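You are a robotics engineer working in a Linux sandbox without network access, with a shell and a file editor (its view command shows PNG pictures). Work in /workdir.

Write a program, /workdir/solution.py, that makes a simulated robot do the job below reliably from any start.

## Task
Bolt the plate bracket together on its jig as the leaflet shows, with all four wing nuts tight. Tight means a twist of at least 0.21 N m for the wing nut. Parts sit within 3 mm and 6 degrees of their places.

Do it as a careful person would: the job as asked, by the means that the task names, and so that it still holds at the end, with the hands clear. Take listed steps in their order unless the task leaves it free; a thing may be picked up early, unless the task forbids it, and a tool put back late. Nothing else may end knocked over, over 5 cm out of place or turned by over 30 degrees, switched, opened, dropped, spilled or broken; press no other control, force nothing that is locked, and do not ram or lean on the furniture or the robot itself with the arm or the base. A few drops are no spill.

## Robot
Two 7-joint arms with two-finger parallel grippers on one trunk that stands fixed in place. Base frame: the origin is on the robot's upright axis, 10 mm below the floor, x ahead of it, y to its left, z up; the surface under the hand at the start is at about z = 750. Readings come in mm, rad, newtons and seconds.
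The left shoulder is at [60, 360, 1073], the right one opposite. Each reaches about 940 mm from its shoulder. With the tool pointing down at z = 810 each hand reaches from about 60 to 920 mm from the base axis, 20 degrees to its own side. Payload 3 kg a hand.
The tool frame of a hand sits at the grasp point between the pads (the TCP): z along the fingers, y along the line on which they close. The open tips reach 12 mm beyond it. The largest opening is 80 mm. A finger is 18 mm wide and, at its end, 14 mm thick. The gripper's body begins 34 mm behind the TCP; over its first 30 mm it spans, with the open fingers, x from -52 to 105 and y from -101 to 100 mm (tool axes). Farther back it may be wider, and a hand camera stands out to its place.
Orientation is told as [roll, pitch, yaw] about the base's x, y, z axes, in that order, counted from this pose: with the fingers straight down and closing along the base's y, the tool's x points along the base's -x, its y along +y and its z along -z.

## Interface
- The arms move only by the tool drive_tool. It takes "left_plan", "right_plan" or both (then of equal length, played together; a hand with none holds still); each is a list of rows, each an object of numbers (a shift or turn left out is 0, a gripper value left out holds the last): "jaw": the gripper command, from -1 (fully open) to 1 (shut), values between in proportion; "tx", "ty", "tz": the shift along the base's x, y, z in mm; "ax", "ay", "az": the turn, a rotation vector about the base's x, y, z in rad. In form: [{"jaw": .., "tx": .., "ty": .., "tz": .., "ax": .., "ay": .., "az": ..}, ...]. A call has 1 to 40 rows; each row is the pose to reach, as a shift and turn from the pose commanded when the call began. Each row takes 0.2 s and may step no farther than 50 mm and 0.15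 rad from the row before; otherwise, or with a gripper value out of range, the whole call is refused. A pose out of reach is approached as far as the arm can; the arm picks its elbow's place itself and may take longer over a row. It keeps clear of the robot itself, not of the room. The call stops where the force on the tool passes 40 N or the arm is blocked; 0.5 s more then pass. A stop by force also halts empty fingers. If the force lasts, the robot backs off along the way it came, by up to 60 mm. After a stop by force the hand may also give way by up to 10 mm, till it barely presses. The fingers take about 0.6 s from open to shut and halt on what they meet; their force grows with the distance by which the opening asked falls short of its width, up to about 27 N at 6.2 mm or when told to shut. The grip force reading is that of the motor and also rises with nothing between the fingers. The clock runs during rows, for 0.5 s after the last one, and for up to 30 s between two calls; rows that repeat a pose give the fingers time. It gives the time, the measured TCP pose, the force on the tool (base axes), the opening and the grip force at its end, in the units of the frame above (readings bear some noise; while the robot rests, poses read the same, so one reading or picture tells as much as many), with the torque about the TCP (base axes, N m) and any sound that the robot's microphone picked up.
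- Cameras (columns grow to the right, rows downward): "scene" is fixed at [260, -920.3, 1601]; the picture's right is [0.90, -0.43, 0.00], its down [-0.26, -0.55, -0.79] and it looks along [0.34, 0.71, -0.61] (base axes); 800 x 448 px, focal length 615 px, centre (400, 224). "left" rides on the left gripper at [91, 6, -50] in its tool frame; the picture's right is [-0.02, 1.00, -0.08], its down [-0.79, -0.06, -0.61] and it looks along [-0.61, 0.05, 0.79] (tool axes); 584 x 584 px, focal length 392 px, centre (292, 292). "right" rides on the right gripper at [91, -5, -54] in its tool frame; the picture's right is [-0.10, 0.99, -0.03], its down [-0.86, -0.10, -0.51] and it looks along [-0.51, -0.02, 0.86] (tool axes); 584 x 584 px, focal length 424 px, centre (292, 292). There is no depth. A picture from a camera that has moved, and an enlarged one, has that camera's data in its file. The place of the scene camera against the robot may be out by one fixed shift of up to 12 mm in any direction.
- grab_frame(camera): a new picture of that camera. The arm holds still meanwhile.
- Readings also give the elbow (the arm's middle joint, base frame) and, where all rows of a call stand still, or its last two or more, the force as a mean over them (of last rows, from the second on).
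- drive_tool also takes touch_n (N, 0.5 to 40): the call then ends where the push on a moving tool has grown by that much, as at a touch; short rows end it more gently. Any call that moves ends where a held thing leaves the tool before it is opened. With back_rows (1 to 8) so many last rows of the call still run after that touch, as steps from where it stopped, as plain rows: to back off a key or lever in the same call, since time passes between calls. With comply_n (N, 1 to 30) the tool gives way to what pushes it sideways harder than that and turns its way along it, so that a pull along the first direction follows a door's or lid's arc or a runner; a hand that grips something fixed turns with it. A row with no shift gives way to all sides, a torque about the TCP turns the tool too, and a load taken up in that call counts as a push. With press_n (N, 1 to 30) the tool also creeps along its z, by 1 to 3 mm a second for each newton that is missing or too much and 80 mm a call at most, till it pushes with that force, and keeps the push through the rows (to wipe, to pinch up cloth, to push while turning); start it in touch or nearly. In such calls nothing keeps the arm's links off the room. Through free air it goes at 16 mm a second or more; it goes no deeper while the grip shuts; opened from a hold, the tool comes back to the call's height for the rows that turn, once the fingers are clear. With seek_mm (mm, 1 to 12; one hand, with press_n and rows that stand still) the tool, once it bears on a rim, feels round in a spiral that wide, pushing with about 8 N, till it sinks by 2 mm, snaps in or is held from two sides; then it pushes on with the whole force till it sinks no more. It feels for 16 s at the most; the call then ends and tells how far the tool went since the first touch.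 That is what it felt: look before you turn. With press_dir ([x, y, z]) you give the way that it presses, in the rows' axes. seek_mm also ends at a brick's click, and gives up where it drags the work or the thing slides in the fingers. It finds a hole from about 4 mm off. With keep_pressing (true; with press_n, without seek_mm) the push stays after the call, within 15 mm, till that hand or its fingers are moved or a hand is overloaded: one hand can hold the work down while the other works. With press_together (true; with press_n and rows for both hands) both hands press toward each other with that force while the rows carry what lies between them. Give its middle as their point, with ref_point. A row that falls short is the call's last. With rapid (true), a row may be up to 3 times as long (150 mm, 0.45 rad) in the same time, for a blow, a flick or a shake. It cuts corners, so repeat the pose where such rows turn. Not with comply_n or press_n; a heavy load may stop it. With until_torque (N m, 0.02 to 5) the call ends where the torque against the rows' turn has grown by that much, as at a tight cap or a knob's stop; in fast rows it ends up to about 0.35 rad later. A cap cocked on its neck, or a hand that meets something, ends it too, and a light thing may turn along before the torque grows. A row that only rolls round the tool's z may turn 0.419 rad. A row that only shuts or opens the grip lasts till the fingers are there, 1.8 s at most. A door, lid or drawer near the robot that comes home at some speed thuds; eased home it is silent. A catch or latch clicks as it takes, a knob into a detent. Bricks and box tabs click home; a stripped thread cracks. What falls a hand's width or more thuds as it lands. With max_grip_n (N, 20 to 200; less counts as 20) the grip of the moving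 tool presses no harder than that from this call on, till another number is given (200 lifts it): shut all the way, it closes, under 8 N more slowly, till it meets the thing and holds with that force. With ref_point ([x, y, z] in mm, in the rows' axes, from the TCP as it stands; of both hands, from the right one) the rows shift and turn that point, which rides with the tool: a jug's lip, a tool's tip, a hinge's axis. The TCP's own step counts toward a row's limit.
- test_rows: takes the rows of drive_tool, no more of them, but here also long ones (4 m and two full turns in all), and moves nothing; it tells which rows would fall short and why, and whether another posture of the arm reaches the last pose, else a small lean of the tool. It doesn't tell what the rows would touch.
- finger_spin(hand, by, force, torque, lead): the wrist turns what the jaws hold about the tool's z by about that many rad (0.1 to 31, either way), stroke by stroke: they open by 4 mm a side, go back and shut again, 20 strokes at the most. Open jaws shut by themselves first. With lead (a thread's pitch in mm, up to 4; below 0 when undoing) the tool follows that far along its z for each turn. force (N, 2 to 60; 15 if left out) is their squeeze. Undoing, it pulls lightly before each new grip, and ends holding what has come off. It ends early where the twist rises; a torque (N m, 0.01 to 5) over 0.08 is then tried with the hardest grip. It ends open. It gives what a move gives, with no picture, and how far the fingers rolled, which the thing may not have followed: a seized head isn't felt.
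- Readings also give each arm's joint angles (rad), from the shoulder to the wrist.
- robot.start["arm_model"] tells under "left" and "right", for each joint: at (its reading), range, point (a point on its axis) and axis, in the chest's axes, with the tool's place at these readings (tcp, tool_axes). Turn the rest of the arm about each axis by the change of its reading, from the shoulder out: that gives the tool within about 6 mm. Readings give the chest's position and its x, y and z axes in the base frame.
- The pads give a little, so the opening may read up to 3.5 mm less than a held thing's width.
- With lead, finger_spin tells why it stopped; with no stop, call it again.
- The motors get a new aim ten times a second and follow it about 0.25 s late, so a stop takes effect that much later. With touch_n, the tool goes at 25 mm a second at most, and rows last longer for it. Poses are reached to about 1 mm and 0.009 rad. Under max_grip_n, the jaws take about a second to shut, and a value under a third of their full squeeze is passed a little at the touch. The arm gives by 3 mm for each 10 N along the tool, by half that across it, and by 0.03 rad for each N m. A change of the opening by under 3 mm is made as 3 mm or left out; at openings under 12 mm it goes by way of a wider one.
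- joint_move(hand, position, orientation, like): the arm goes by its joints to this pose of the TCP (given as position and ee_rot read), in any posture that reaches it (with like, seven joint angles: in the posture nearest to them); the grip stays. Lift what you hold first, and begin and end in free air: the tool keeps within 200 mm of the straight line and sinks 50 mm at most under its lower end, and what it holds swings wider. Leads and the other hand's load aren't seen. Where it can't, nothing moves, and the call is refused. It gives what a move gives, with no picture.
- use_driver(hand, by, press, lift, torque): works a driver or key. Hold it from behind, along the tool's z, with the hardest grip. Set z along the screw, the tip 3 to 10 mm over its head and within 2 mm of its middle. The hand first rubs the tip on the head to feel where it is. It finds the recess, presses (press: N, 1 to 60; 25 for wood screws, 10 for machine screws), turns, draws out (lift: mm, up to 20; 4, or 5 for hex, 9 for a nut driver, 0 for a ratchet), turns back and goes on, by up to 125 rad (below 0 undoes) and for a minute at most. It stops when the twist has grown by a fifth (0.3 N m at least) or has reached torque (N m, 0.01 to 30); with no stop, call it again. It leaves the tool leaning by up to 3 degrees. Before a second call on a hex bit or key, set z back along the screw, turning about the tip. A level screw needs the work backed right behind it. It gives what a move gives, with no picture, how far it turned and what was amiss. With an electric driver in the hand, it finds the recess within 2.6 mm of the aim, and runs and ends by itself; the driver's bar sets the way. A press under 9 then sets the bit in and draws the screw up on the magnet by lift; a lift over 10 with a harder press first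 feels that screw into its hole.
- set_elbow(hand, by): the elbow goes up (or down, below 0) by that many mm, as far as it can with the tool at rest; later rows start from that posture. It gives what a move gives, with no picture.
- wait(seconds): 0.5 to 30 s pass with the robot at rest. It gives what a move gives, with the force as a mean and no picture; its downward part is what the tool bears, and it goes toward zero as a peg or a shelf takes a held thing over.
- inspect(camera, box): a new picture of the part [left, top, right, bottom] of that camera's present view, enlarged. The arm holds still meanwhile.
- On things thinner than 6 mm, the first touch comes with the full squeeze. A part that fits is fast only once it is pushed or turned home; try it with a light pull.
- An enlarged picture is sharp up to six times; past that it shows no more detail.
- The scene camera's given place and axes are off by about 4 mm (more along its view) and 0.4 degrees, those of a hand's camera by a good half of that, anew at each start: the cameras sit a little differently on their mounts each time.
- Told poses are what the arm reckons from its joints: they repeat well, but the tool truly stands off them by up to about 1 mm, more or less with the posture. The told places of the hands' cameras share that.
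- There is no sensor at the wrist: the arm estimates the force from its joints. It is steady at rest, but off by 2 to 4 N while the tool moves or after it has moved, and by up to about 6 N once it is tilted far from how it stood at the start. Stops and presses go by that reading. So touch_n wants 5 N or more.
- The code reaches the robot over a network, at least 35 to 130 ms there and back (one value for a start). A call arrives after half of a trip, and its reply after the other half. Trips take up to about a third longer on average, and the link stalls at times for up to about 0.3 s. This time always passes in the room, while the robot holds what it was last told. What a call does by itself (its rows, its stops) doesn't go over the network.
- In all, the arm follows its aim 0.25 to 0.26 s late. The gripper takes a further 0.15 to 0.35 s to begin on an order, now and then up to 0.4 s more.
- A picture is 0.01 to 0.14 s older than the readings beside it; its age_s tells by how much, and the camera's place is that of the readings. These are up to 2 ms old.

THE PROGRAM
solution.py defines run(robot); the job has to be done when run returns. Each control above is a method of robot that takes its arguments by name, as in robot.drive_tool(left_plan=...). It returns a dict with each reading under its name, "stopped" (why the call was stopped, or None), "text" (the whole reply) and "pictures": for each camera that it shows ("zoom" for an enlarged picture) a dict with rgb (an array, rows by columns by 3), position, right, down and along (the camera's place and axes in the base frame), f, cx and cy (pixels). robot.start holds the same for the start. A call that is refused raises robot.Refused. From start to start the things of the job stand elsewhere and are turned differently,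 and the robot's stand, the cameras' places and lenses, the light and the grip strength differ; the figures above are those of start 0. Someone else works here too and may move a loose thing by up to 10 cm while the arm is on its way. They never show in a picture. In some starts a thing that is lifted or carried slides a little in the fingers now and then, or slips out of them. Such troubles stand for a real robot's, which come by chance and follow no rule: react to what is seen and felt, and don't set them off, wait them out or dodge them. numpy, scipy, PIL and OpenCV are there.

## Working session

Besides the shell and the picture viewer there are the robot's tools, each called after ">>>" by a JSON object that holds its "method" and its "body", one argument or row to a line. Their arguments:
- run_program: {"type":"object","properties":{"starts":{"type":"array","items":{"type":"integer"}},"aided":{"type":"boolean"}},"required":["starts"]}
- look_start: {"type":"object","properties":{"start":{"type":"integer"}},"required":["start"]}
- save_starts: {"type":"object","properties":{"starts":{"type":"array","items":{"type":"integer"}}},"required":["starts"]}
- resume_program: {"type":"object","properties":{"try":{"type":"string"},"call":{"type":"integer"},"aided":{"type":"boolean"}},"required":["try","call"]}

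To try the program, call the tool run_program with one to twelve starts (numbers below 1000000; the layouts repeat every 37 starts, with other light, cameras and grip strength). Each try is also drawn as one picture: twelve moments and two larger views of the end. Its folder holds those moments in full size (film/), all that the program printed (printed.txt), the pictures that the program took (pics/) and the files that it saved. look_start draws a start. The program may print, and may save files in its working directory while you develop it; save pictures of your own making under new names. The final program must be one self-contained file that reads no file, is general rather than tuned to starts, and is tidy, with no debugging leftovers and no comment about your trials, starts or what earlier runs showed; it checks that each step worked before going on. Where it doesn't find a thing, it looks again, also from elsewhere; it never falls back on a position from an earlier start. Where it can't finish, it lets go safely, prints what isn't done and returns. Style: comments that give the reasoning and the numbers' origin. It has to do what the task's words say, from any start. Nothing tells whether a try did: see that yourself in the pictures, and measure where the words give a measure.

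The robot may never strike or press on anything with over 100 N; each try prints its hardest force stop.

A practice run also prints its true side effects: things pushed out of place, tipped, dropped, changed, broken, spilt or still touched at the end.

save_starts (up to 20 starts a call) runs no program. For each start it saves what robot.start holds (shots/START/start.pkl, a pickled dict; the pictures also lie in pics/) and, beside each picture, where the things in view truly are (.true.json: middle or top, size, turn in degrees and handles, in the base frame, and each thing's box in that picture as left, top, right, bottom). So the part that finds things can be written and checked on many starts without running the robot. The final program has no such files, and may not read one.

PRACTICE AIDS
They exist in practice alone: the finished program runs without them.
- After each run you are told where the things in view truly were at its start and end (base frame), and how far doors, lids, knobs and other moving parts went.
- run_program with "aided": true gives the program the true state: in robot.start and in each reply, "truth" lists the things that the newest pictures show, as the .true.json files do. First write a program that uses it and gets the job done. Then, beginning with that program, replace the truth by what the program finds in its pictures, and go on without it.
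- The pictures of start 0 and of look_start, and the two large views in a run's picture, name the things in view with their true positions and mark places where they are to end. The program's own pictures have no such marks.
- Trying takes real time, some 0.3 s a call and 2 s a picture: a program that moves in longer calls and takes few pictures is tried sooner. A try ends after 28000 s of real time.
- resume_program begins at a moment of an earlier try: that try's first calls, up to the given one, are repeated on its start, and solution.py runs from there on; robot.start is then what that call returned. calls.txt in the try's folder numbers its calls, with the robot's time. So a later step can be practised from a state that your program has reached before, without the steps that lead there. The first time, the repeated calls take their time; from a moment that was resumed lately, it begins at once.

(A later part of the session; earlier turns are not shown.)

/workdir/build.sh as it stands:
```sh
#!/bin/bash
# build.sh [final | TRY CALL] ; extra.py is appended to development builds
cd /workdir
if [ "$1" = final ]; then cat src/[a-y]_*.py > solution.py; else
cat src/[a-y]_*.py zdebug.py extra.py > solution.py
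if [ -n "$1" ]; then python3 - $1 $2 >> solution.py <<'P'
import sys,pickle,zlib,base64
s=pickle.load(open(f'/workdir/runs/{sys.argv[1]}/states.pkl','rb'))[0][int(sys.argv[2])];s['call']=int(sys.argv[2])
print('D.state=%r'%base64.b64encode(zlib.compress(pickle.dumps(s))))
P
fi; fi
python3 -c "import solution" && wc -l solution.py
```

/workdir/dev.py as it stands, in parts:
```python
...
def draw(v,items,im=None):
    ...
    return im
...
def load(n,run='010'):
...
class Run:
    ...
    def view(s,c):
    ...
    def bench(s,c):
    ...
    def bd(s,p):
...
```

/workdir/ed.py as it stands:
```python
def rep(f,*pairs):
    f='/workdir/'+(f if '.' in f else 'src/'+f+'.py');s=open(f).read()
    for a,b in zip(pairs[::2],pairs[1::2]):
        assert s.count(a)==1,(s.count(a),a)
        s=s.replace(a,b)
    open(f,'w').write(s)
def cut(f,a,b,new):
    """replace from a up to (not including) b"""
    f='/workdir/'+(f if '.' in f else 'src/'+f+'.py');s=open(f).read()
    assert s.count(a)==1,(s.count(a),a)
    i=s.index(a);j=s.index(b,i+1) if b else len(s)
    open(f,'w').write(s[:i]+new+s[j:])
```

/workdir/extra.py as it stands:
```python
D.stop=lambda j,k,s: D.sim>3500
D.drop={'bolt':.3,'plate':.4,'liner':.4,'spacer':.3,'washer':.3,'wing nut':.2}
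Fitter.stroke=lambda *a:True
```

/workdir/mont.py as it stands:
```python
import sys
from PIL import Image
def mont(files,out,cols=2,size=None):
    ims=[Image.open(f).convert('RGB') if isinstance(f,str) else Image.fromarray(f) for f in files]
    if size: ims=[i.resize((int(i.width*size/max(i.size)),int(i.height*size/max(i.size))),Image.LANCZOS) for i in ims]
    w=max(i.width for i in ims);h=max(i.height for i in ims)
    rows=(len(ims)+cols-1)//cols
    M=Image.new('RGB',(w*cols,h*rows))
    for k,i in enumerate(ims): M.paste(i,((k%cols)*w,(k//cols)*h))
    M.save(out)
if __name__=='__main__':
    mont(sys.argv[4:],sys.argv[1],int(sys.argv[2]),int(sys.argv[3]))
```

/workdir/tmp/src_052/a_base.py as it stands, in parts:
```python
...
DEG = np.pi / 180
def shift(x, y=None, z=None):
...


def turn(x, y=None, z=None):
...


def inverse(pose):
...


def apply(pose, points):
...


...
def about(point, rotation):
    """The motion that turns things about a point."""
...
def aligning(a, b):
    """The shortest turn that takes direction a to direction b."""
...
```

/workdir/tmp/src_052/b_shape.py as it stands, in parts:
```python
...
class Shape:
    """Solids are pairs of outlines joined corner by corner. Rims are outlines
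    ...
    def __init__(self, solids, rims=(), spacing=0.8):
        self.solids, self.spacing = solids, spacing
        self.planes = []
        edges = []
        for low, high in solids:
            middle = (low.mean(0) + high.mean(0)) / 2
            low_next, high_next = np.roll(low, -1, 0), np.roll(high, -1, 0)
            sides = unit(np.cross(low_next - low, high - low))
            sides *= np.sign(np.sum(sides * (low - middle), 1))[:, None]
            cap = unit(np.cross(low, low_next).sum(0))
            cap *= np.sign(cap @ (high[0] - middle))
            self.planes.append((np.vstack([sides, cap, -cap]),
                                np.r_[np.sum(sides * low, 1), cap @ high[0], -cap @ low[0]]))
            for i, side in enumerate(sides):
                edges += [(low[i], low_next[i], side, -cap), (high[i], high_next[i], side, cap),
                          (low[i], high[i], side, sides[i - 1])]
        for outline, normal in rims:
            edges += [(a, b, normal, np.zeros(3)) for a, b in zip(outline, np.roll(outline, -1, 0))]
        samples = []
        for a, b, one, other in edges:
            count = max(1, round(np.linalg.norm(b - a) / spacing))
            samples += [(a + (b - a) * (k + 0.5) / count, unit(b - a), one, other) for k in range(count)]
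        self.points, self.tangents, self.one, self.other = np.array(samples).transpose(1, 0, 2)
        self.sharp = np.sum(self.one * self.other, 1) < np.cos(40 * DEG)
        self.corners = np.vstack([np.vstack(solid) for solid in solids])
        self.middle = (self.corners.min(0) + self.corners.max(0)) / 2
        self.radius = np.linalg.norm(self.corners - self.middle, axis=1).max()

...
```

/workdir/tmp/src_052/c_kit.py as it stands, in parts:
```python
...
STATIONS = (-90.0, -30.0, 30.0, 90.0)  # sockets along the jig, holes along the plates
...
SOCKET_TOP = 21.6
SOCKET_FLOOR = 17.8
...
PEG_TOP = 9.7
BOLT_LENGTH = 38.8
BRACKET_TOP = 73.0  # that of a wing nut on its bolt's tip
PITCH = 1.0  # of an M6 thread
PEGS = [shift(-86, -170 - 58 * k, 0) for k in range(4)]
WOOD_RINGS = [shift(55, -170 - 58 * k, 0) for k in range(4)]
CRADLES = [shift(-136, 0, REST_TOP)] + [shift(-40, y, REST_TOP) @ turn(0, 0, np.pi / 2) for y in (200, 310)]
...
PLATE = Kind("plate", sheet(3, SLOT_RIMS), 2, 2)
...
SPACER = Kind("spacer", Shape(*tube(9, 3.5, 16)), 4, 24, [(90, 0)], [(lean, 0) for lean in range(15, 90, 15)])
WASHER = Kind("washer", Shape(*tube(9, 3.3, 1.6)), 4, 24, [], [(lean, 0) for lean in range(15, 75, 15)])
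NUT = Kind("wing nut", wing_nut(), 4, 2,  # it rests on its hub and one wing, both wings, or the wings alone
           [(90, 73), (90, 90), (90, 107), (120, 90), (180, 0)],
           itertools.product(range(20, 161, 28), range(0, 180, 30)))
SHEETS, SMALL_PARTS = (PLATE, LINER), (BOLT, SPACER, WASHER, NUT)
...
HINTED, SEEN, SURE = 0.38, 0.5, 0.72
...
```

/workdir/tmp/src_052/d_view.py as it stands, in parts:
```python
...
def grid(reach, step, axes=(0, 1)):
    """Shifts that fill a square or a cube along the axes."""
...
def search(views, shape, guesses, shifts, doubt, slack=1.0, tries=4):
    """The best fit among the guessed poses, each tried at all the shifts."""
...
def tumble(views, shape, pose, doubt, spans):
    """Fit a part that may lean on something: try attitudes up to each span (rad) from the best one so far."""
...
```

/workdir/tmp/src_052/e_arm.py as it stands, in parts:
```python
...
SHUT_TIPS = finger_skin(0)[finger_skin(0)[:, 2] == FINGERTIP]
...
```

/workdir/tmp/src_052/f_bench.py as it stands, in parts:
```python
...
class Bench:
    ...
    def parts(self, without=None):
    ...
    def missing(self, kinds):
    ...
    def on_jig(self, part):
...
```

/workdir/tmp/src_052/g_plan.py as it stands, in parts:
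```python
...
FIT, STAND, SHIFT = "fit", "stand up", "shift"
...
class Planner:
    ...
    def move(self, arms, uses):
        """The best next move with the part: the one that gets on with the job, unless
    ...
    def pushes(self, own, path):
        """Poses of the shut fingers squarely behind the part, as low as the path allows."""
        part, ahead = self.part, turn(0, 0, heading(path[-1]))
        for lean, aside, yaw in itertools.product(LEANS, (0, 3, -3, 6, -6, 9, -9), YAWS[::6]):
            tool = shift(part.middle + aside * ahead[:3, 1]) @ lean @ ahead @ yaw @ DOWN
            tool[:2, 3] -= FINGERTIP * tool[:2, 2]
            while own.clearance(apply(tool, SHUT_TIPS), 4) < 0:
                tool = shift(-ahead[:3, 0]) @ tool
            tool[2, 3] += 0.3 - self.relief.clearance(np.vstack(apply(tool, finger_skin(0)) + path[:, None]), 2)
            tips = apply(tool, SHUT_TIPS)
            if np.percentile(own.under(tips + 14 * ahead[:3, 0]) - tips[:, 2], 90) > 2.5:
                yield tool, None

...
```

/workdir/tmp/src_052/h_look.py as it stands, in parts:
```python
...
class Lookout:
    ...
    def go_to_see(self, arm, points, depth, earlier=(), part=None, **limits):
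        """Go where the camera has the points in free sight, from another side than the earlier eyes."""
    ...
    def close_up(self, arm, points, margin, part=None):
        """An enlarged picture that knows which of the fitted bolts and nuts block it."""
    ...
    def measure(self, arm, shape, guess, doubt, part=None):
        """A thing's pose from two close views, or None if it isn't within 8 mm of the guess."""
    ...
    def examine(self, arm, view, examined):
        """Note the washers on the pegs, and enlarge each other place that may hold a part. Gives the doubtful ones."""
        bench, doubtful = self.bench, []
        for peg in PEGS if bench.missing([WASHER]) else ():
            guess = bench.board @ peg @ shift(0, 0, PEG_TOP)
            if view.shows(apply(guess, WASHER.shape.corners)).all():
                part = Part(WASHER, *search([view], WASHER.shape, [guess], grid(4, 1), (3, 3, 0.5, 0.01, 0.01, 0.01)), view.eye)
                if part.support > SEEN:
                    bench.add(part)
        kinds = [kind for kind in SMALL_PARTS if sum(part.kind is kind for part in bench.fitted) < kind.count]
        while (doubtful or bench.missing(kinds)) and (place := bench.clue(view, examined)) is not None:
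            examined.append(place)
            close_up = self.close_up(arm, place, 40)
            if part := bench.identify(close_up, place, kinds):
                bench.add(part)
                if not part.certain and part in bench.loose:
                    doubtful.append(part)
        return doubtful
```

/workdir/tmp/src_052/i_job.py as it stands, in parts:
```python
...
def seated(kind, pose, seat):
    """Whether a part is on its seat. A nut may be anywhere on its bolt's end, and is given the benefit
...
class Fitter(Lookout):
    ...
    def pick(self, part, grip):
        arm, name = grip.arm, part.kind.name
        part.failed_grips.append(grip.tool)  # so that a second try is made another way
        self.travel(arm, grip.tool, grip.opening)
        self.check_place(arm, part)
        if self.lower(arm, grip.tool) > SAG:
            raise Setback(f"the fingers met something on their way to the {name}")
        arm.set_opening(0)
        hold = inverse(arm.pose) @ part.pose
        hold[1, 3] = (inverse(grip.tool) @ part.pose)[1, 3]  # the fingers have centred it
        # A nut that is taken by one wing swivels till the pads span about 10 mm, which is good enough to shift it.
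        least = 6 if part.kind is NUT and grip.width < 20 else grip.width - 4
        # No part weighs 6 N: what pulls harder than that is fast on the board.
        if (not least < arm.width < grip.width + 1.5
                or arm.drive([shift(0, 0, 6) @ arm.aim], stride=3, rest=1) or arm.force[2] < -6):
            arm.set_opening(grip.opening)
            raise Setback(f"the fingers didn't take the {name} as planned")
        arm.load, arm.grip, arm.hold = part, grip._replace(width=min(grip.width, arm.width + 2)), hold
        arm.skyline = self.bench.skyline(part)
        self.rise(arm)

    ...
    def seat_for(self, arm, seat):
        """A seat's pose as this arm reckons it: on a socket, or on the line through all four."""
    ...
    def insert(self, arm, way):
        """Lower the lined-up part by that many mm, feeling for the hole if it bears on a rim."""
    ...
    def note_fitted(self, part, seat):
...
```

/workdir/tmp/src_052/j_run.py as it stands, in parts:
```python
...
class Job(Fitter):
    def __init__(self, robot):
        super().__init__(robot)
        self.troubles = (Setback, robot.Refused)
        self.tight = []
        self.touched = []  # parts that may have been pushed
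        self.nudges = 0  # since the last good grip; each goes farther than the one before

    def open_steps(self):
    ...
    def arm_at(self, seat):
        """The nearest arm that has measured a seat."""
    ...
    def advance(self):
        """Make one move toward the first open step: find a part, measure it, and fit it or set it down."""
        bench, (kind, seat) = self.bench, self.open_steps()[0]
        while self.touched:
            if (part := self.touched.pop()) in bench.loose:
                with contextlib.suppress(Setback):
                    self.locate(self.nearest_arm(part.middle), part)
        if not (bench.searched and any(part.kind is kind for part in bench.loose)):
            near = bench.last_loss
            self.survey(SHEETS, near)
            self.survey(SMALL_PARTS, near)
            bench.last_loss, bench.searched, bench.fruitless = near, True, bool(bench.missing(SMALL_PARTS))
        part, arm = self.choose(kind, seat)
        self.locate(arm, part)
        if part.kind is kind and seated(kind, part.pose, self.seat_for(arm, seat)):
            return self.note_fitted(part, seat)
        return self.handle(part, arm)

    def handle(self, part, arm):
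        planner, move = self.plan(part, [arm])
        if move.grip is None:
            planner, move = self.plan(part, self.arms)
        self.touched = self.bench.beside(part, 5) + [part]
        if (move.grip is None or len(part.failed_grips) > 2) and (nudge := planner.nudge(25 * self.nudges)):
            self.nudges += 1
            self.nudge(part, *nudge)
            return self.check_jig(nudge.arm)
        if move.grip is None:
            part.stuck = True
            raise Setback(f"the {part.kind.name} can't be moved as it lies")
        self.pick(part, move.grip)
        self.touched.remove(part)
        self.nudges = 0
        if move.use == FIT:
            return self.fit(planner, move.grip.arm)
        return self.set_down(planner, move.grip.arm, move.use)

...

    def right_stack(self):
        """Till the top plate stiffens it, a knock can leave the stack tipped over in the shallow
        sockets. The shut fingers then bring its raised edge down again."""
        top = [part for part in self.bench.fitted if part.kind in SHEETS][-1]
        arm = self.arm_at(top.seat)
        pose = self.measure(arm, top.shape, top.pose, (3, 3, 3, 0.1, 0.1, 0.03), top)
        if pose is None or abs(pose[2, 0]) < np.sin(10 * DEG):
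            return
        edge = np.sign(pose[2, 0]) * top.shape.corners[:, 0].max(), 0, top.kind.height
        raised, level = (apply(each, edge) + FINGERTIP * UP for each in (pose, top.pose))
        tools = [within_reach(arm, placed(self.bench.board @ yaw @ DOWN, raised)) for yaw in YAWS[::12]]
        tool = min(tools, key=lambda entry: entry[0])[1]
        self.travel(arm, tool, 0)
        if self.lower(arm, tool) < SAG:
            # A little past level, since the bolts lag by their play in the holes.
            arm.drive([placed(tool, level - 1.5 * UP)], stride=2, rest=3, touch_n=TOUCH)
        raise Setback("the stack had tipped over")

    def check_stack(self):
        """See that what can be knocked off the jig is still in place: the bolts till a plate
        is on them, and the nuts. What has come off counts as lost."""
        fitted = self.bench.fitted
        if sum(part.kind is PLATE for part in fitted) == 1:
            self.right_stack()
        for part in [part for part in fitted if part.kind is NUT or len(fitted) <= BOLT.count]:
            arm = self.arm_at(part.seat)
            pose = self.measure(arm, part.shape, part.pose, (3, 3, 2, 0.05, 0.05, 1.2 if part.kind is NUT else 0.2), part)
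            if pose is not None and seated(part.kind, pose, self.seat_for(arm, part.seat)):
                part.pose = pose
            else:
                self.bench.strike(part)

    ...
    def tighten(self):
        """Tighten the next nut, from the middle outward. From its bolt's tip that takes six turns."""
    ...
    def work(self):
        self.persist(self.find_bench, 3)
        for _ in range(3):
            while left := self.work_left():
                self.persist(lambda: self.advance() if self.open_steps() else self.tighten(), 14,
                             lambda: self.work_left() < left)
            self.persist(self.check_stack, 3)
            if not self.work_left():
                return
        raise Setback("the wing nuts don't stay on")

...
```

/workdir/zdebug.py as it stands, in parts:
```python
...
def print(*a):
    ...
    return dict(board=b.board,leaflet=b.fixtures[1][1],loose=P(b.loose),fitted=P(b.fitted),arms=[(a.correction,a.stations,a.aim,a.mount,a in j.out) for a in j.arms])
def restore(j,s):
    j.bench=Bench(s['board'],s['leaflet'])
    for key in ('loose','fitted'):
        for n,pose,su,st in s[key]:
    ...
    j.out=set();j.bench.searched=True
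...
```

View /workdir/tmp/m.png

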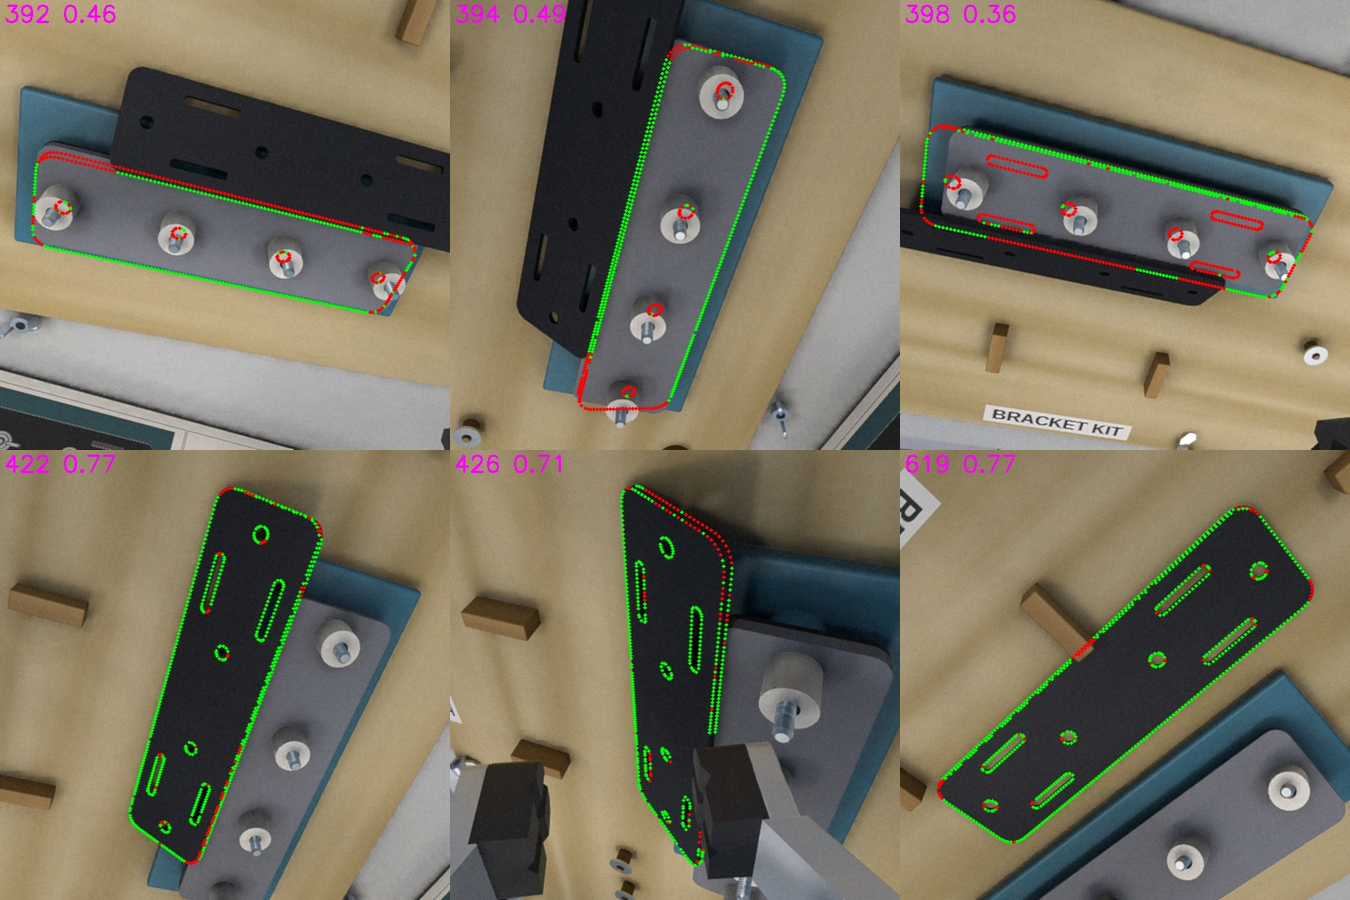

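```bash
cd /workdir && sed -n 40,89p src/b_shape.py; cat dev.py; grep -n "^def \|    def " src/d_view.py
```

```text
            sides *= np.sign(np.sum(sides * (low - middle), 1))[:, None]
            cap = unit(np.cross(low, low_next).sum(0))
            cap *= np.sign(cap @ (high[0] - middle))
            self.planes.append((np.vstack([sides, cap, -cap]),
                                np.r_[np.sum(sides * low, 1), cap @ high[0], -cap @ low[0]]))
            for i, side in enumerate(sides):
                edges += [(low[i], low_next[i], side, -cap), (high[i], high_next[i], side, cap),
                          (low[i], high[i], side, sides[i - 1])]
        for outline, normal in rims:
            edges += [(a, b, normal, np.zeros(3)) for a, b in zip(outline, np.roll(outline, -1, 0))]
        samples = []
        for a, b, one, other in edges:
            count = max(1, round(np.linalg.norm(b - a) / spacing))
            samples += [(a + (b - a) * (k + 0.5) / count, unit(b - a), one, other) for k in range(count)]
        self.points, self.tangents, self.one, self.other = np.array(samples).transpose(1, 0, 2)
        self.sharp = np.sum(self.one * self.other, 1) < np.cos(40 * DEG)
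        self.corners = np.vstack([np.vstack(solid) for solid in solids])
        self.middle = (self.corners.min(0) + self.corners.max(0)) / 2
        self.radius = np.linalg.norm(self.corners - self.middle, axis=1).max()

    def hides(self, points, eye):
        """Which points have a solid between them and the eye (all in the shape's frame)."""
        hidden = np.zeros(len(points), bool)
        for normals, offsets in self.planes:
            room = offsets - 0.03 - points @ normals.T  # shrunk, so that no edge hides itself
            rate = (eye - points) @ normals.T
            crossing = room / np.where(np.abs(rate) < 1e-9, 1e-9, rate)
            hidden |= np.where(rate < 0, crossing, 0).max(1) < np.where(rate < 0, 1, crossing).min(1)
        return hidden

    def distance(self, points):
        """A lower bound of each point's distance from the shape; below 0 inside."""
        return np.min([(points @ normals.T - offsets).max(1) for normals, offsets in self.planes], 0)

    def edges(self, pose, eye):
        """Points and tangents of the outline and the creases seen from the eye."""
        eye = apply(inverse(pose), eye)
        one = np.sum((eye - self.points) * self.one, 1) > 0
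        other = np.sum((eye - self.points) * self.other, 1) > 0
        seen = np.flatnonzero((one ^ other) | (self.sharp & one & other))
        seen = seen[~self.hides(self.points[seen], eye)]
        # Edges seen end-on would crowd into a few pixels and count many times over.
        cells = np.round(unit(self.points[seen] - eye) * np.linalg.norm(self.middle - eye) / (0.7 * self.spacing))
        seen = seen[np.sort(np.unique(cells @ (1, 1e4, 1e8), return_index=True)[1])]
        return apply(pose, self.points[seen]), self.tangents[seen] @ pose[:3, :3].T

    def ragged(self, pose):
        return False


from scipy.spatial import cKDTree
import glob,pickle,sys,json,time
exec(''.join(open(f).read() for f in sorted(glob.glob('/workdir/src/[a-y]_*.py'))))
from mont import mont
np.set_printoptions(suppress=True,linewidth=200,precision=3)
def draw(v,items,im=None):
    im=v.rgb.copy() if im is None else im
    for sh,pose in items:
        P,s,o=v.edge_offsets(sh,pose,0.3)
        for p,k in zip(v.project(P),o):
            cv2.circle(im,(int((p[0]-.5)*16),int((p[1]-.5)*16)),20,(0,255,0) if abs(k)<max(.22,.9*v.pixel_size(pose[:3,3])) else (255,0,0),-1,cv2.LINE_AA,4)
    return im
def plan_view(v,c,half,s=15,grid=5,frame=np.eye(4)):
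    g=(np.arange(2*half*s)+.5)/s-half
    X,Y=np.meshgrid(g,-g)
    im=sample(v.rgb,v.project(apply(shift(c)@frame,np.stack([X,Y,0*X],-1))))
    ov=im.copy()
    if grid:
      for k in range(-(half//grid)*grid,half+1,grid):
        i=int((k+half)*s);cv2.line(ov,(i,0),(i,9999),(255,0,0));cv2.line(ov,(0,i),(9999,i),(255,0,0))
      im=cv2.addWeighted(im,.7,ov,.3,0)
      for k in range(-(half//grid)*grid,half+1,grid):
        i=int((k+half)*s);cv2.putText(im,str(k),(i,10),0,.35,(255,255,0));cv2.putText(im,str(-k),(0,i),0,.35,(255,255,0))
    return im
def fitdims(views,make,x,pose,doubt,its=4,reach=0.5):
    x=np.array(x,float)
    pose,s=fit(views,make(x),pose,doubt,2.0)
    for it in range(its):
        sh=make(x);pose,s=fit(views,sh,pose,doubt,0.8)
        A=[];B=[]
        alts=[make(x+0.002*e) for e in np.eye(len(x))]
        for v in views:
            P,S,O=edge_equations(v,sh,pose,reach)
            Pl=apply(inverse(pose),P)
            cols=[np.sum(((al.points[cKDTree(al.points).query(Pl)[1]]-Pl)@pose[:3,:3].T).clip(-.004,.004)*S,1)/0.002 for al in alts]
            A.append(np.c_[S,np.cross(P-pose[:3,3],S),np.array(cols).T]);B.append(O)
        A=np.vstack(A);B=np.concatenate(B)
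        d=np.linalg.solve(A.T@A+np.diag(1/np.r_[doubt,np.ones(len(x))]**2),A.T@B)
        x+=d[6:];pose=shift(d[:3])@about(pose[:3,3],turn(d[3:6]))@pose
    return x,pose,s
def mkview(t):
    return View(*t[:4],[(FINGER,p) for p in t[4]])
def load(n,run='010'):
    B,VS=pickle.load(open(f'runs/{run}_start{n}/V.pkl','rb'));return B,{k:mkview(t) for k,t in VS.items()}
import os
KINDS={k.name:k for k in SHEETS+SMALL_PARTS}
class Run:
    def __init__(s,name):
        s.dir=glob.glob(f'/workdir/runs/{name}')[0];s.S,s.P=pickle.load(open(s.dir+'/states.pkl','rb'))
        s.files=sorted(glob.glob(s.dir+'/pics/*zoom*.png')+glob.glob(s.dir+'/pics/*zoom*.jpg'),key=lambda f:int(os.path.basename(f).split('_')[0]));s.calls=sorted(s.P)
    def view(s,c):
        f,ce,p,fi,_=s.P[c]
        return mkview((cv2.imread(s.files[s.calls.index(c)])[...,::-1].copy(),f,ce,p,fi))
    def bench(s,c):
        st=s.S[max(k for k in s.S if k<=c) if c>=min(s.S) else min(s.S)];b=Bench(st['board'],st['leaflet'])
        for key in ('loose','fitted'):
            for n,pose,su,sg in st[key]:
                p=Part(KINDS[n],pose,su);p.staged=sg[0] if isinstance(sg,tuple) else sg;getattr(b,key).append(p)
        s.B=b;return b
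    def bd(s,p):
        q=inverse(s.B.board)@p
        return '%s t%.1f y%.1f'%(q[:3,3].round(1),tilt(q)/DEG,heading(q[:,2] if tilt(q)>1 else q[:,0])/DEG)
def arms(n=0):
    class R: start=pickle.load(open(f'/workdir/shots/{n}/start.pkl','rb'))
    A=[Arm(R,'left'),Arm(R,'right')]
    for a in A: a.stations=dict.fromkeys(STATIONS)
    return A
7:def crisp_gradients(image):
13:def sample(image, pixels):
18:def camera_pose(picture):
28:    def __init__(self, rgb, focal, centre, pose, screens=()):
34:    def eye(self):
38:    def gradients(self):
45:    def edge_pixels(self):
55:    def strong_edges(self):
59:    def masked(self, mask):
66:    def edge_distances(self):
75:    def seen_from(self, frame):
82:    def smoothed(self, shape, pose):
94:    def project(self, points):
98:    def fill(self, mask, solids, pose):
103:    def traced(self, shape, pose, margin):
113:    def frames(self, pixels):
116:    def shows(self, points):
123:    def edge_offsets(self, shape, pose, reach):
154:    def on_level(self, pixels, z):
160:    def nearness(self, points, tangents, shifts, slack):
176:    def likeness(self, shape, pose, shifts, slack):
181:    def with_thread(self, score, shape, pose, shifts):
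187:    def pixel_size(self, point):
190:    def support(self, shape, pose):
204:    def allows(self, shape, pose):
215:def edge_equations(view, shape, pose, reach):
225:def fit(views, shape, guess, doubt, reach=2.0):
244:def grid(reach, step, axes=(0, 1)):
252:def search(views, shape, guesses, shifts, doubt, slack=1.0, tries=4):
263:def tumble(views, shape, pose, doubt, spans):
279:def calibrate(views, shape, sightings):
285:    def misfit(x):
```

```bash
cd /workdir && cat > tmp/e.py <<'E'
import sys; sys.path.insert(0,'/workdir')
from ed import *
rep('b_shape',"self.solids, self.spacing = solids, spacing","self.solids, self.rims, self.spacing = solids, rims, spacing")
rep('c_kit',"BRACKET_TOP = 73.0","WASHER_SEAT = 48.6\nBRACKET_TOP = 73.0",
"WOOD_RINGS = ","PERCHES = [peg @ shift(0, 0, PEG_TOP) for peg in PEGS] + [shift(0, y, WASHER_SEAT) for y in STATIONS]\nWOOD_RINGS = ")
rep('h_look','''        """Note the washers on the pegs, and enlarge each other place that may hold a part. Gives the doubtful ones."""''',
'''        """Note the washers on pegs and bolts, whose edges count as known, and enlarge
        each other place that may hold a part. Gives the doubtful parts."""''',
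'''        for peg in PEGS if bench.missing([WASHER]) else ():
            guess = bench.board @ peg @ shift(0, 0, PEG_TOP)
''','''        for perch in PERCHES if bench.missing([WASHER]) else ():
            guess = bench.board @ perch
''')
rep('i_job','''        # A nut that is taken by one wing swivels till the pads span about 10 mm, which is good enough to shift it.
        least = 6 if part.kind is NUT and grip.width < 20 else grip.width - 4
''','''        least, most = grip.width - 4, grip.width + 1.5
        if part.kind is NUT and grip.width < 20:  # taken by one wing, it may swivel till the pads span about 10 mm
            least = 6
        if part.kind in SHEETS and grip.width < 20:  # taken by its faces, it slants between the pads till it is lifted
            most = 18
            hold = about((0, 0, 5), aligning(hold[:3, 2], (0, np.sign(hold[1, 2]), 0))) @ hold
''',"least < arm.width < grip.width + 1.5","least < arm.width < most")
rep('j_run','''        if part.kind is kind and seated(kind, part.pose, self.seat_for(arm, seat)):
            return self.note_fitted(part, seat)
''','''        for other, seat in self.open_steps():  # it may have fallen into place
            if part.kind is other is kind and seated(kind, part.pose, self.seat_for(arm, seat)):
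                return self.note_fitted(part, seat)
''','''        self.pick(part, move.grip)
''','''        if move.use == FIT and self.knocked:
            self.right_stack()
            self.knocked = False
        self.pick(part, move.grip)
''','''        self.nudges = 0  # since''','''        self.knocked = False  # the stack may have been, since it was last seen level
        self.nudges = 0  # since''',
'''        top = [part for part in self.bench.fitted if part.kind in SHEETS][-1]
        arm = self.arm_at(top.seat)
        pose = self.measure(arm, top.shape, top.pose, (3, 3, 3, 0.1, 0.1, 0.03), top)
''','''        sheets = [part for part in self.bench.fitted if part.kind in SHEETS]
        if not 0 < len(sheets) < 3:
            return
        top, arm = sheets[-1], self.arm_at(sheets[-1].seat)
        spacers = [tuple(apply(inverse(top.seat) @ part.seat, part.shape.solids[0]))
                   for part in self.bench.fitted if part.kind is SPACER]
        shape = Shape(top.shape.solids + spacers, top.shape.rims, top.shape.spacing)
        pose = self.measure(arm, shape, top.pose, (3, 3, 3, 0.1, 0.1, 0.03), top)
''','''        if sum(part.kind is PLATE for part in fitted) == 1:
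            self.right_stack()
''','''        self.knocked = True
''',"self.tighten(), 14,","self.tighten(), 20,")
E
python3 tmp/e.py; sed -n 186,278p src/d_view.py; cat > tmp/t.py <<'E'
import sys; sys.path.insert(0,'/workdir')
from dev import *
R=Run('052_start237');b=R.bench(400);top=[p for p in b.fitted if p.kind in SHEETS][-1]
sp=[tuple(apply(shift(0,y,5),SPACER.shape.solids[0])) for y in STATIONS]
sh=Shape(top.shape.solids+sp,top.shape.rims,2);doubt=np.array((3, 3, 3, 0.1, 0.1, 0.03))
for c in (392,394,439,441,463,465,488,490,531,533):
    v=R.view(c);guess=top.pose;middle=apply(guess,sh.middle);lee=doubt*(1,1,.3,1,1,1)
    pose,s=search([v],sh,[about(middle, turn(0, 0, share * doubt[5])) @ guess for share in (0, -0.5, 0.5, -1, 1)],grid(8,.8),lee);s0=s
    pose,s=tumble([v],sh,pose,lee,(.5,.15))
    t=time.time();p2,s2=search([v],sh,[about(apply(b.board,(0,0,SOCKET_FLOOR)),turn(b.board[:3,1]*a*DEG))@shift(0,0,7*abs(np.sin(a*DEG)))@guess for a in range(-40,41,2)],grid(8,.8),doubt)
    print(c,'%.2f %.2f'%(s0,s),R.bd(pose),'| %.2f'%s2,R.bd(p2),'%.1f'%(time.time()-t))
E
python3 tmp/t.py
```

```text
    def pixel_size(self, point):
        return np.linalg.norm(point - self.eye) / self.focal

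    def support(self, shape, pose):
        """The share of the shape's visible edges that the picture bears out. The direction that is
        borne out least counts half: any long straight edge bears out those that run its way."""
        view = self.smoothed(shape, pose)
        slack = max(0.22, 0.9 * view.pixel_size(pose[:3, 3]))
        _, sideways, offsets = view.edge_offsets(shape, pose, slack)
        borne = np.abs(offsets) < slack
        share = borne.sum() / max(len(borne), 20)
        points, tangents = shape.edges(pose, self.eye)
        seen, every = ((across @ self.pose[:3, :3] @ ring(1, 0).T) ** 4
                       for across in (sideways, unit(np.cross(tangents, points - self.eye))))
        shares = share + (borne - share) @ seen / np.maximum(every.sum(0), 1)  # hidden edges count as average
        return np.max(self.with_thread((shares.mean() + shares.min()) / 2, shape, pose, np.zeros((1, 3))))

    def allows(self, shape, pose):
        """Whether a small part is all in the picture, isn't seen edge-on (any two lines look like
        that) and has few edges on it that aren't its own. Only a bolt has more: its thread."""
        inside = np.zeros(self.rgb.shape[:2], np.uint8)
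        self.fill(inside, shape.solids, pose)
        stray, edges = inside * np.isnan(self.traced(shape, pose, 1)), self.strong_edges
        plain = stray[edges].sum() <= 0.35 * cv2.dilate(inside, np.ones((5, 5), np.uint8))[edges].sum()
        return (self.frames(self.project(apply(pose, shape.corners))).all() and (plain or shape is BOLT.shape)
                and inside.sum() * self.pixel_size(pose[:3, 3]) ** 2 > 100)


def edge_equations(view, shape, pose, reach):
    """Weighted equations for a small shift and turn of the shape about its middle."""
    points, sideways, offsets = view.edge_offsets(shape, pose, reach)
    found = np.isfinite(offsets)
    points, sideways, offsets = points[found], sideways[found], offsets[found]
    noise = max(reach / 3, 0.5 * view.pixel_size(pose[:3, 3]))
    weights = 1 / np.sqrt(noise ** 2 + offsets ** 2) / 3  # neighbours' errors are alike: 9 count as one
    return points, sideways * weights[:, None], offsets * weights


def fit(views, shape, guess, doubt, reach=2.0):
    """Move the shape's edges onto the pictures' edges. The doubt is that of the guess:
    three shifts and three turns in the base's axes. Gives the pose and its support."""
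    pose, moved = guess, np.zeros(6)
    stiffness = np.diag(1 / np.square(doubt))
    for width in np.repeat(np.geomspace(reach, 0.3, 4), 2):
        middle = apply(pose, shape.middle)
        normal, pull = stiffness.copy(), -stiffness @ moved
        for view in views:
            points, sideways, offsets = edge_equations(view.smoothed(shape, pose), shape, pose, width)
            rows = np.c_[sideways, np.cross(points - middle, sideways)]
            normal += rows.T @ rows
            pull += rows.T @ offsets
        step = np.linalg.solve(normal, pull)
        moved += step
        pose = shift(step[:3]) @ about(middle, turn(step[3:])) @ pose
    return pose, np.mean([view.support(shape, pose) for view in views])


def grid(reach, step, axes=(0, 1)):
    """Shifts that fill a square or a cube along the axes."""
    line = np.arange(-int(reach / step), int(reach / step) + 1) * step
    shifts = np.zeros((len(line) ** len(axes), 3))
    shifts[:, axes] = list(itertools.product(line, repeat=len(axes)))
    return shifts


def search(views, shape, guesses, shifts, doubt, slack=1.0, tries=4):
    """The best fit among the guessed poses, each tried at all the shifts."""
    ranked = []
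    for guess in guesses:
        likeness = sum(view.likeness(shape, guess, shifts, slack) for view in views)
        ranked.append((likeness.max(), shift(shifts[likeness.argmax()]) @ guess))
    ranked.sort(key=lambda entry: -entry[0])
    return max((fit(views, shape, guess, doubt, 1.5 * slack) for _, guess in ranked[:tries]),
               key=lambda result: result[1])


def tumble(views, shape, pose, doubt, spans):
    """Fit a part that may lean on something: try attitudes up to each span (rad) from the best one so far."""
    best = fit(views, shape, pose, doubt, 1)
    for span in spans:
        while best[1] < SURE:
            middle = apply(best[0], shape.middle)
            guesses = [about(middle, turn(angles)) @ best[0]
                       for angles in itertools.product(np.linspace(-span, span, 5), repeat=3)]
            slack = np.sqrt(span * shape.radius / 11)
            other = search(views, shape, guesses, slack * grid(3, 1, range(1 + len(views))), doubt, slack)
            if other[1] < best[1] + 0.03:
                break
            best = other
    return best


392 0.53 0.53 [ 0.4 -0.4 26.3] t0.7 y-0.0 | 0.54 [ 0.4 -0.4 26.3] t0.7 y0.0 0.1
394 0.48 0.50 [ 1.6 -0.5 25.5] t1.0 y-0.1 | 0.50 [ 1.6 -0.3 25.6] t0.8 y-0.1 0.2
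439 0.66 0.63 [ 2.2 -0.3 26.8] t0.6 y-0.4 | 0.64 [ 2.2 -0.2 26.9] t0.6 y-0.4 0.1
441 0.46 0.56 [ 1.6 -0.6 25.9] t1.9 y-0.1 | 0.57 [ 1.6 -0.5 26.2] t2.0 y-0.1 0.1
463 0.53 0.55 [ 0.5 -0.2 26.2] t1.2 y0.1 | 0.55 [ 0.5 -0.3 26.2] t1.2 y0.1 0.1
465 0.52 0.51 [ 1.6 -0.2 25.6] t1.3 y-0.1 | 0.55 [ 1.2  0.8 27.1] t1.3 y-0.0 0.2
488 0.70 0.69 [ 2.  -0.2 26.7] t0.8 y-0.4 | 0.69 [ 2.  -0.2 26.7] t0.9 y-0.4 0.1
490 0.57 0.57 [ 1.6 -0.2 26.2] t0.9 y-0.2 | 0.57 [ 1.6 -0.2 26.2] t0.9 y-0.2 0.2
531 0.59 0.64 [ 3.8  0.2 25.9] t5.9 y-0.4 | 0.62 [ 3.6  0.2 25.4] t5.8 y-0.3 0.2
533 0.61 0.61 [ 1.9  0.  26.2] t1.4 y-0.1 | 0.57 [ 2.2 -0.3 23.6] t2.4 y-0.3 0.2
```

```bash
cd /workdir && ./tr 052 237 588 593; ./tr 052 237 607 611; cat > tmp/t.py <<'E'
import sys; sys.path.insert(0,'/workdir')
from dev import *
R=Run('052_start237');b=R.bench(400);top=[p for p in b.fitted if p.kind in SHEETS][-1]
sp=[tuple(apply(shift(0,y,5),SPACER.shape.solids[0])) for y in STATIONS]
sh=Shape(top.shape.solids+sp,top.shape.rims,2);doubt=np.array((3, 3, 3, 0.1, 0.1, 0.03));F=[]
for c in (394,579,595,599,603,613):
    v=R.view(c);guess=top.pose
    p2,s2=search([v],sh,[about(apply(b.board,(0,0,SOCKET_FLOOR)),turn(b.board[:3,1]*a*DEG))@shift(0,0,7*abs(np.sin(a*DEG)))@guess for a in range(-40,41,2)],grid(8,.8),doubt)
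    print(c,'| %.2f'%s2,R.bd(p2));cv2.imwrite(f'tmp/v{c}.jpg',draw(v,[(sh,p2)])[...,::-1]);F.append(f'tmp/v{c}.jpg')
os.system('python3 mont.py tmp/m.png 3 480 '+' '.join(F))
E
python3 tmp/t.py
```

```text
588 1487.0 l at [-3.3 50.7 90.1] r-83 err [0.7 0.5 0.9] [0.2 -0.1 -0.1] F [0.7 -0.8 0.2] -0.01 w 0.0 
589 1488.4 l at [-3.5 51.2 55.6] r-83 err [0.9 -0.1 0.4] [0.2 -0.1 -0.1] F [-0.7 0.3 0.8] -0.03 w 0.0 
590 1490.3 l at [-3.1 51.8 42.1] r-83 err [0.5 -0.6 -0.1] [0.2 -0. -0.1] F [-1.1 -0.1 2.1] 0.18 w 0.0 
591 1497.3 l at [-112.8 51.3 41.9] r-81 err [0.3 0.1 0.1] [0.2 -0. -0.1] F [0. -0.4 0. ] 0.12 w 0.0 
592 1498.6 l at [-110.4 51. 43.7] r-81 err [0.6 0.3 0.2] [-0. -0.1 0. ] F [1. -0.2 -0.3] -0.03 w 0.0 
593 1500.7 l at [-110.5 51.6 90.7] r-81 err [0.6 -0.3 0.3] [-0. -0.1 0. ] F [0.2 0. 1.8] -0.17 w 0.0 
607 1581.1 l at [-59.9 38.1 39.2] r40 err [0.6 -0.6 0.8] [0. -0.4 -0.1] F [-0.7 -1.5 -0.4] 0.08 w 0.0 
608 1583.0 l at [-59.6 37.2 25.7] r40 err [0.4 0.3 0.3] [0. -0.4 -0.1] F [1.5 -0.7 0.3] 0.04 w 0.0 
609 1588.0 l at [-129.6 37.5 16. ] r41 err [0.4 0.1 10. ] [-0. -0.3 -0.1] F [1.5 0.6 1.9] 0.0 w 0.0 
610 1589.3 l at [-129.6 37.6 17.5] r41 err [0. -0.1 0.5] [0. -0.1 0. ] F [0.9 -0.7 0.7] -0.02 w 0.0 
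611 1591.5 l at [-130.2 37.5 93.9] r41 err [0.6 0. 1. ] [0. -0.1 0.1] F [0. -0.8 0.4] 0.07 w 0.0 
394 | 0.50 [ 1.6 -0.3 25.6] t0.8 y-0.1
579 | 0.54 [ 1.6  0.3 25.5] t1.1 y-0.1
595 | 0.55 [-5.  -0.5 30.9] t32.0 y-0.0
599 | 0.70 [-4.6 -0.  28.2] t30.9 y-0.1
603 | 0.57 [-4.5  0.7 29.6] t27.4 y-0.2
613 | 0.56 [-5.  -0.6 29.5] t24.8 y-0.0
```

View /workdir/tmp/m.png

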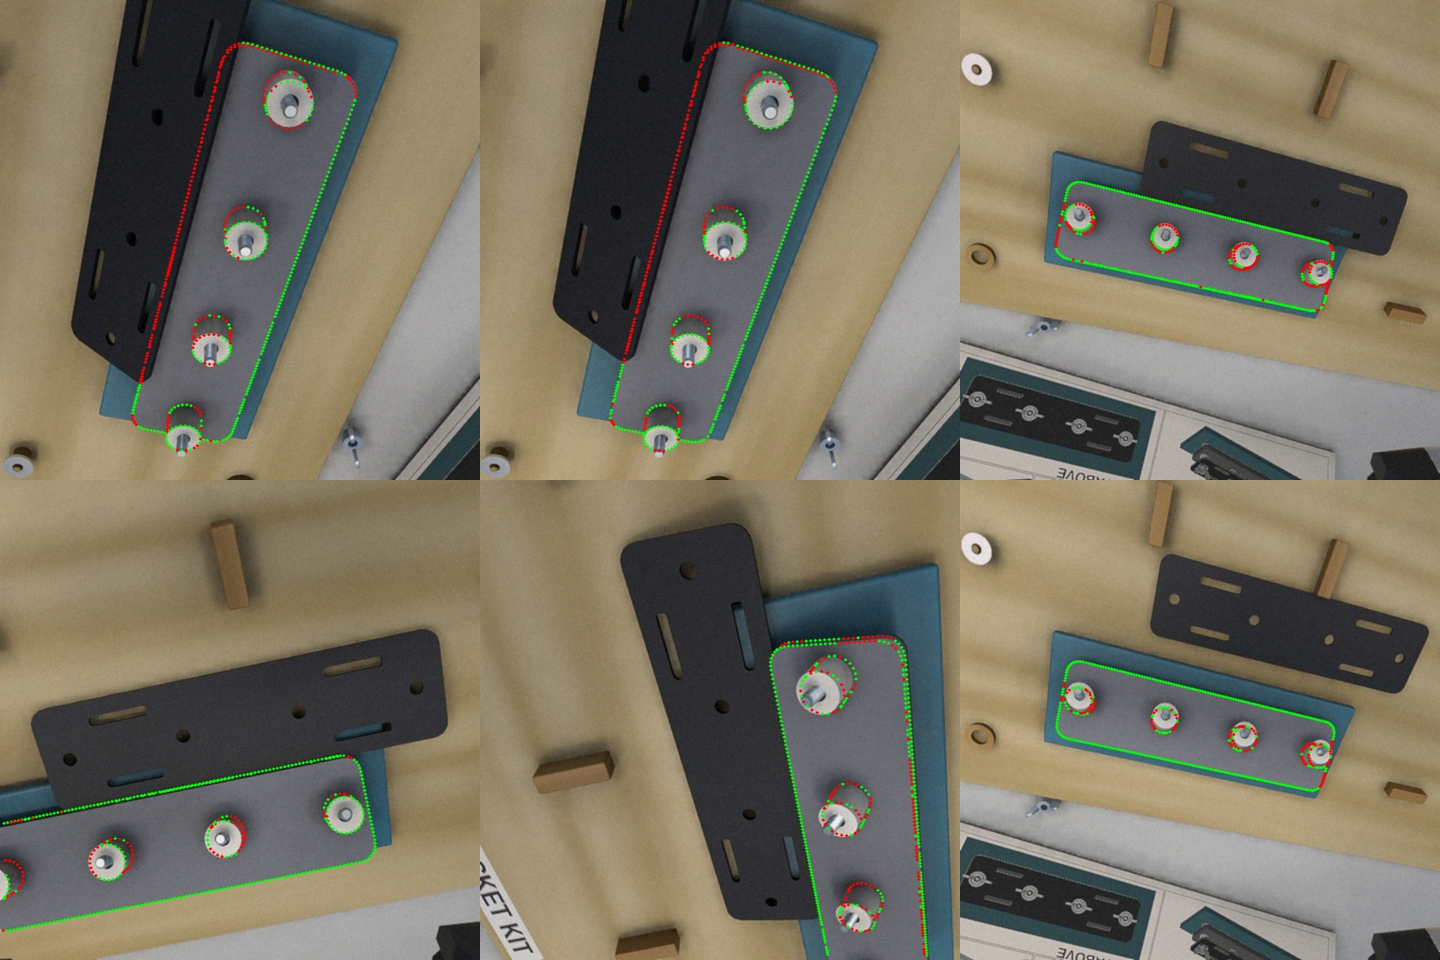

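```bash
cd /workdir && cat > tmp/e.py <<'E'
import sys; sys.path.insert(0,'/workdir')
from ed import *
rep('g_plan','''            tips = apply(tool, SHUT_TIPS)
            if np.percentile''','''            if apply(tool, SHUT_TIPS)[:, 2].min() > self.bench.level + SOCKET_TOP:  # grazing the stack would tip it
                tool[2, 3] += 2.5
            tips = apply(tool, SHUT_TIPS)
            if np.percentile''')
rep('j_run','''            self.nudges += 1
''','''            self.nudges, self.knocked = self.nudges + 1, True
''','''            self.knocked = False
        self.pick(''','''            self.knocked = False
        self.knocked |= self.bench.on_jig(part)
        self.pick(''')
cut('j_run','    def right_stack(self):','        edge = np.sign','''    def see_stack(self, arm, top):
        """The pose of the stack's topmost sheet, however far it is tipped, and its support."""
        spacers = [tuple(apply(inverse(top.seat) @ part.seat, part.shape.solids[0]))
                   for part in self.bench.fitted if part.kind is SPACER]
        shape, views = Shape(top.shape.solids + spacers, top.shape.rims, top.shape.spacing), []
        for _ in range(2):
            self.go_to_see(arm, apply(top.pose, top.shape.solids[0][1]), 200, [view.eye for view in views], top)
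            views.append(self.close_up(arm, apply(top.pose, shape.corners), 20))
        guesses = [top.pose @ turn(0, angle * DEG, 0) for angle in range(-40, 41, 2)]
        return search(views, shape, guesses, grid(8, 1, (0, 1, 2)), (3, 3, 3, 0.1, 0.1, 0.03))

    def right_stack(self):
        """Till the top plate stiffens it, a knock can leave the stack tipped over in the shallow
        sockets. The shut fingers then bring its raised edge down again."""
        sheets = [part for part in self.bench.fitted if part.kind in SHEETS]
        if not 0 < len(sheets) < 3:
            return
        top, arm = sheets[-1], self.arm_at(sheets[-1].seat)
        pose, support = self.see_stack(arm, top)
        if support < HINTED or abs(pose[2, 0]) < np.sin(12 * DEG):
            return
''')
E
python3 tmp/e.py; echo 'D.stop=lambda j,k,s: k is WASHER' > extra.py; python3 -c "
import pickle;print(sorted(pickle.load(open('runs/052_start237/states.pkl','rb'))[0]))"; sed -i 's/^def restore(j,s):/def restore(j,s):\n    j.knocked=True/' zdebug.py; ./build.sh 052_start237 615
```

```text
[98, 119, 139, 158, 177, 211, 230, 248, 266, 285, 306, 320, 339, 357, 374, 394, 411, 420, 445, 469, 494, 512, 537, 562, 583, 601, 615]
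2320 solution.py
```

>>> {"method": "resume_program", "body": {
  "try": "052_start237",
  "call": 615,
  "aided": true
}}

```text
start 237: the program ran to its end; ended at 1732 s after 68 calls; force stops 0; side effects: none; picture: runs/053_start237/film.png
truly, at the start (base frame, mm): slim bracket plate middle [449.0, 202.0, 757.0], turned 85.0 degrees; grey felt liner middle [567.0, 395.0, 758.0], turned -179.0 degrees; slim bracket plate middle [572.0, 499.0, 757.0], turned -22.0 degrees; long bolt middle [414.0, -39.0, 761.0], turned 175.0 degrees; white spacer middle [529.0, -187.0, 749.0], turned 40.0 degrees; wide washer middle [484.0, 28.0, 752.0], turned -82.0 degrees; long bolt middle [364.0, 167.0, 761.0], turned 23.0 degrees; white spacer middle [646.0, -151.0, 749.0], turned -144.0 degrees; wide washer middle [478.0, -30.0, 752.0], turned -112.0 degrees; long bolt middle [436.0, 25.0, 761.0], turned -126.0 degrees; white spacer middle [673.0, 87.0, 749.0], turned -120.0 degrees; wide washer middle [472.0, -88.0, 752.0], turned 89.0 degrees; long bolt middle [424.0, -91.0, 761.0], turned -93.0 degrees; white spacer middle [337.0, -63.0, 749.0], turned 91.0 degrees; wide washer middle [466.0, -146.0, 752.0], turned 84.0 degrees; wing nut middle [361.0, 97.0, 748.0], turned 16.0 degrees
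truly, at the end (base frame, mm): slim bracket plate middle [585.0, 188.0, 765.0], turned 84.0 degrees; grey felt liner middle [585.0, 188.0, 769.0], turned 84.0 degrees; slim bracket plate middle [586.0, 188.0, 789.0], turned -96.0 degrees; long bolt middle [588.0, 218.0, 779.0], turned 144.0 degrees; white spacer middle [595.0, 278.0, 779.0], turned 85.0 degrees; wide washer middle [484.0, 28.0, 752.0], turned -82.0 degrees; long bolt middle [576.0, 99.0, 779.0], turned 24.0 degrees; white spacer middle [583.0, 158.0, 779.0], turned -126.0 degrees; wide washer middle [478.0, -30.0, 752.0], turned -112.0 degrees; long bolt middle [582.0, 159.0, 779.0], turned -158.0 degrees; white spacer middle [577.0, 99.0, 779.0], turned -127.0 degrees; wide washer middle [472.0, -88.0, 752.0], turned 89.0 degrees; long bolt middle [595.0, 278.0, 779.0], turned -97.0 degrees; white spacer middle [589.0, 218.0, 779.0], turned 124.0 degrees; wide washer middle [466.0, -146.0, 752.0], turned 84.0 degrees; wing nut middle [363.0, 98.0, 747.0], turned 16.0 degrees
[683] fitted 11 real 967 MB 389
```

```bash
cd /workdir && W=130 ./lg 053 237 615 800 | grep -v -e survey -e choose -e see_jig -e check_stack | head -50
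```

```text
623 move -> none
628 measure -> left [-88.0 49.4 -0.12] t0.1 y-178.9 [0.75]
628 move -> shift plate at [-88.0 49.4 0.25] t0.1 y-178.9 cost 5.4 grip 2.4 L [-89.7 137.4 11.22] lean0 roll-91
632 lower -> 1.2 L [-89.7 137.4 11.22] lean0 roll-91
635 pick -> w 54.8 hold [-88.0 -0. 12.24]
636 check_hold -> [0.1 -0.2 0.05] [-0.2 0.1 -0.13] [0.68]
638 check_hold -> [0.0 0.0 -0.16] [0.0 0.0 0.29] [0.68]
640 lower -> 0.1 L [-136.1 87.8 26.59] lean0 roll-85
642 move -> fit plate at [-135.7 0.1 14.49] t0.2 y-179.8 cost 0.0 grip 0.0 L [-135.7 0.1 20.92] lean0 roll-73
646 measure -> left [-135.5 -0.2 13.18] t0.4 y-179.8 [0.67]
646 move -> fit plate at [-135.5 -0.2 13.18] t0.4 y-179.8 cost 0.0 grip 0.0 L [-135.5 -0.2 19.59] lean0 roll-73
653 lower -> -0.1 L [18.3 -0.3 57.76] lean0 roll12
654 !! Trying again: the stack had tipped over.
661 measure -> left [-135.9 0.0 13.67] t0.6 y-179.8 [0.74]
661 move -> fit plate at [-135.9 0.0 13.67] t0.6 y-179.8 cost 0.0 grip 0.0 L [-135.9 0.0 19.88] lean0 roll-73
665 measure -> left [-135.8 0.0 13.35] t0.9 y-179.8 [0.64]
665 move -> fit plate at [-135.8 0.0 13.35] t0.9 y-179.8 cost 0.0 grip 0.0 L [-135.8 0.0 19.42] lean0 roll-73
673 lower -> -0.4 L [-135.8 0.0 19.42] lean0 roll-73
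676 pick -> w 54.8 hold [0.0 0.0 5.74]
678 check_hold -> [0.5 -0.2 -1.29] [0.9 0.1 0.02] [0.74]
679 line_up -> part at [0.3 -0.1 58.99] t0.1 y179.7 [0.74]
680 lower -> 0.9 L [0.5 -0.5 50.13] lean0 roll-78
683 note_fitted -> plate 11 real 967
683 fit -> ['[0.9 -0.2 46.7 ] t0.3 y179.8'] [0.86]
683 !! fitted 11 real 967 MB 389
```

```bash
cd /workdir && ./build.sh 052_start237 420
```

```text
2320 solution.py
```

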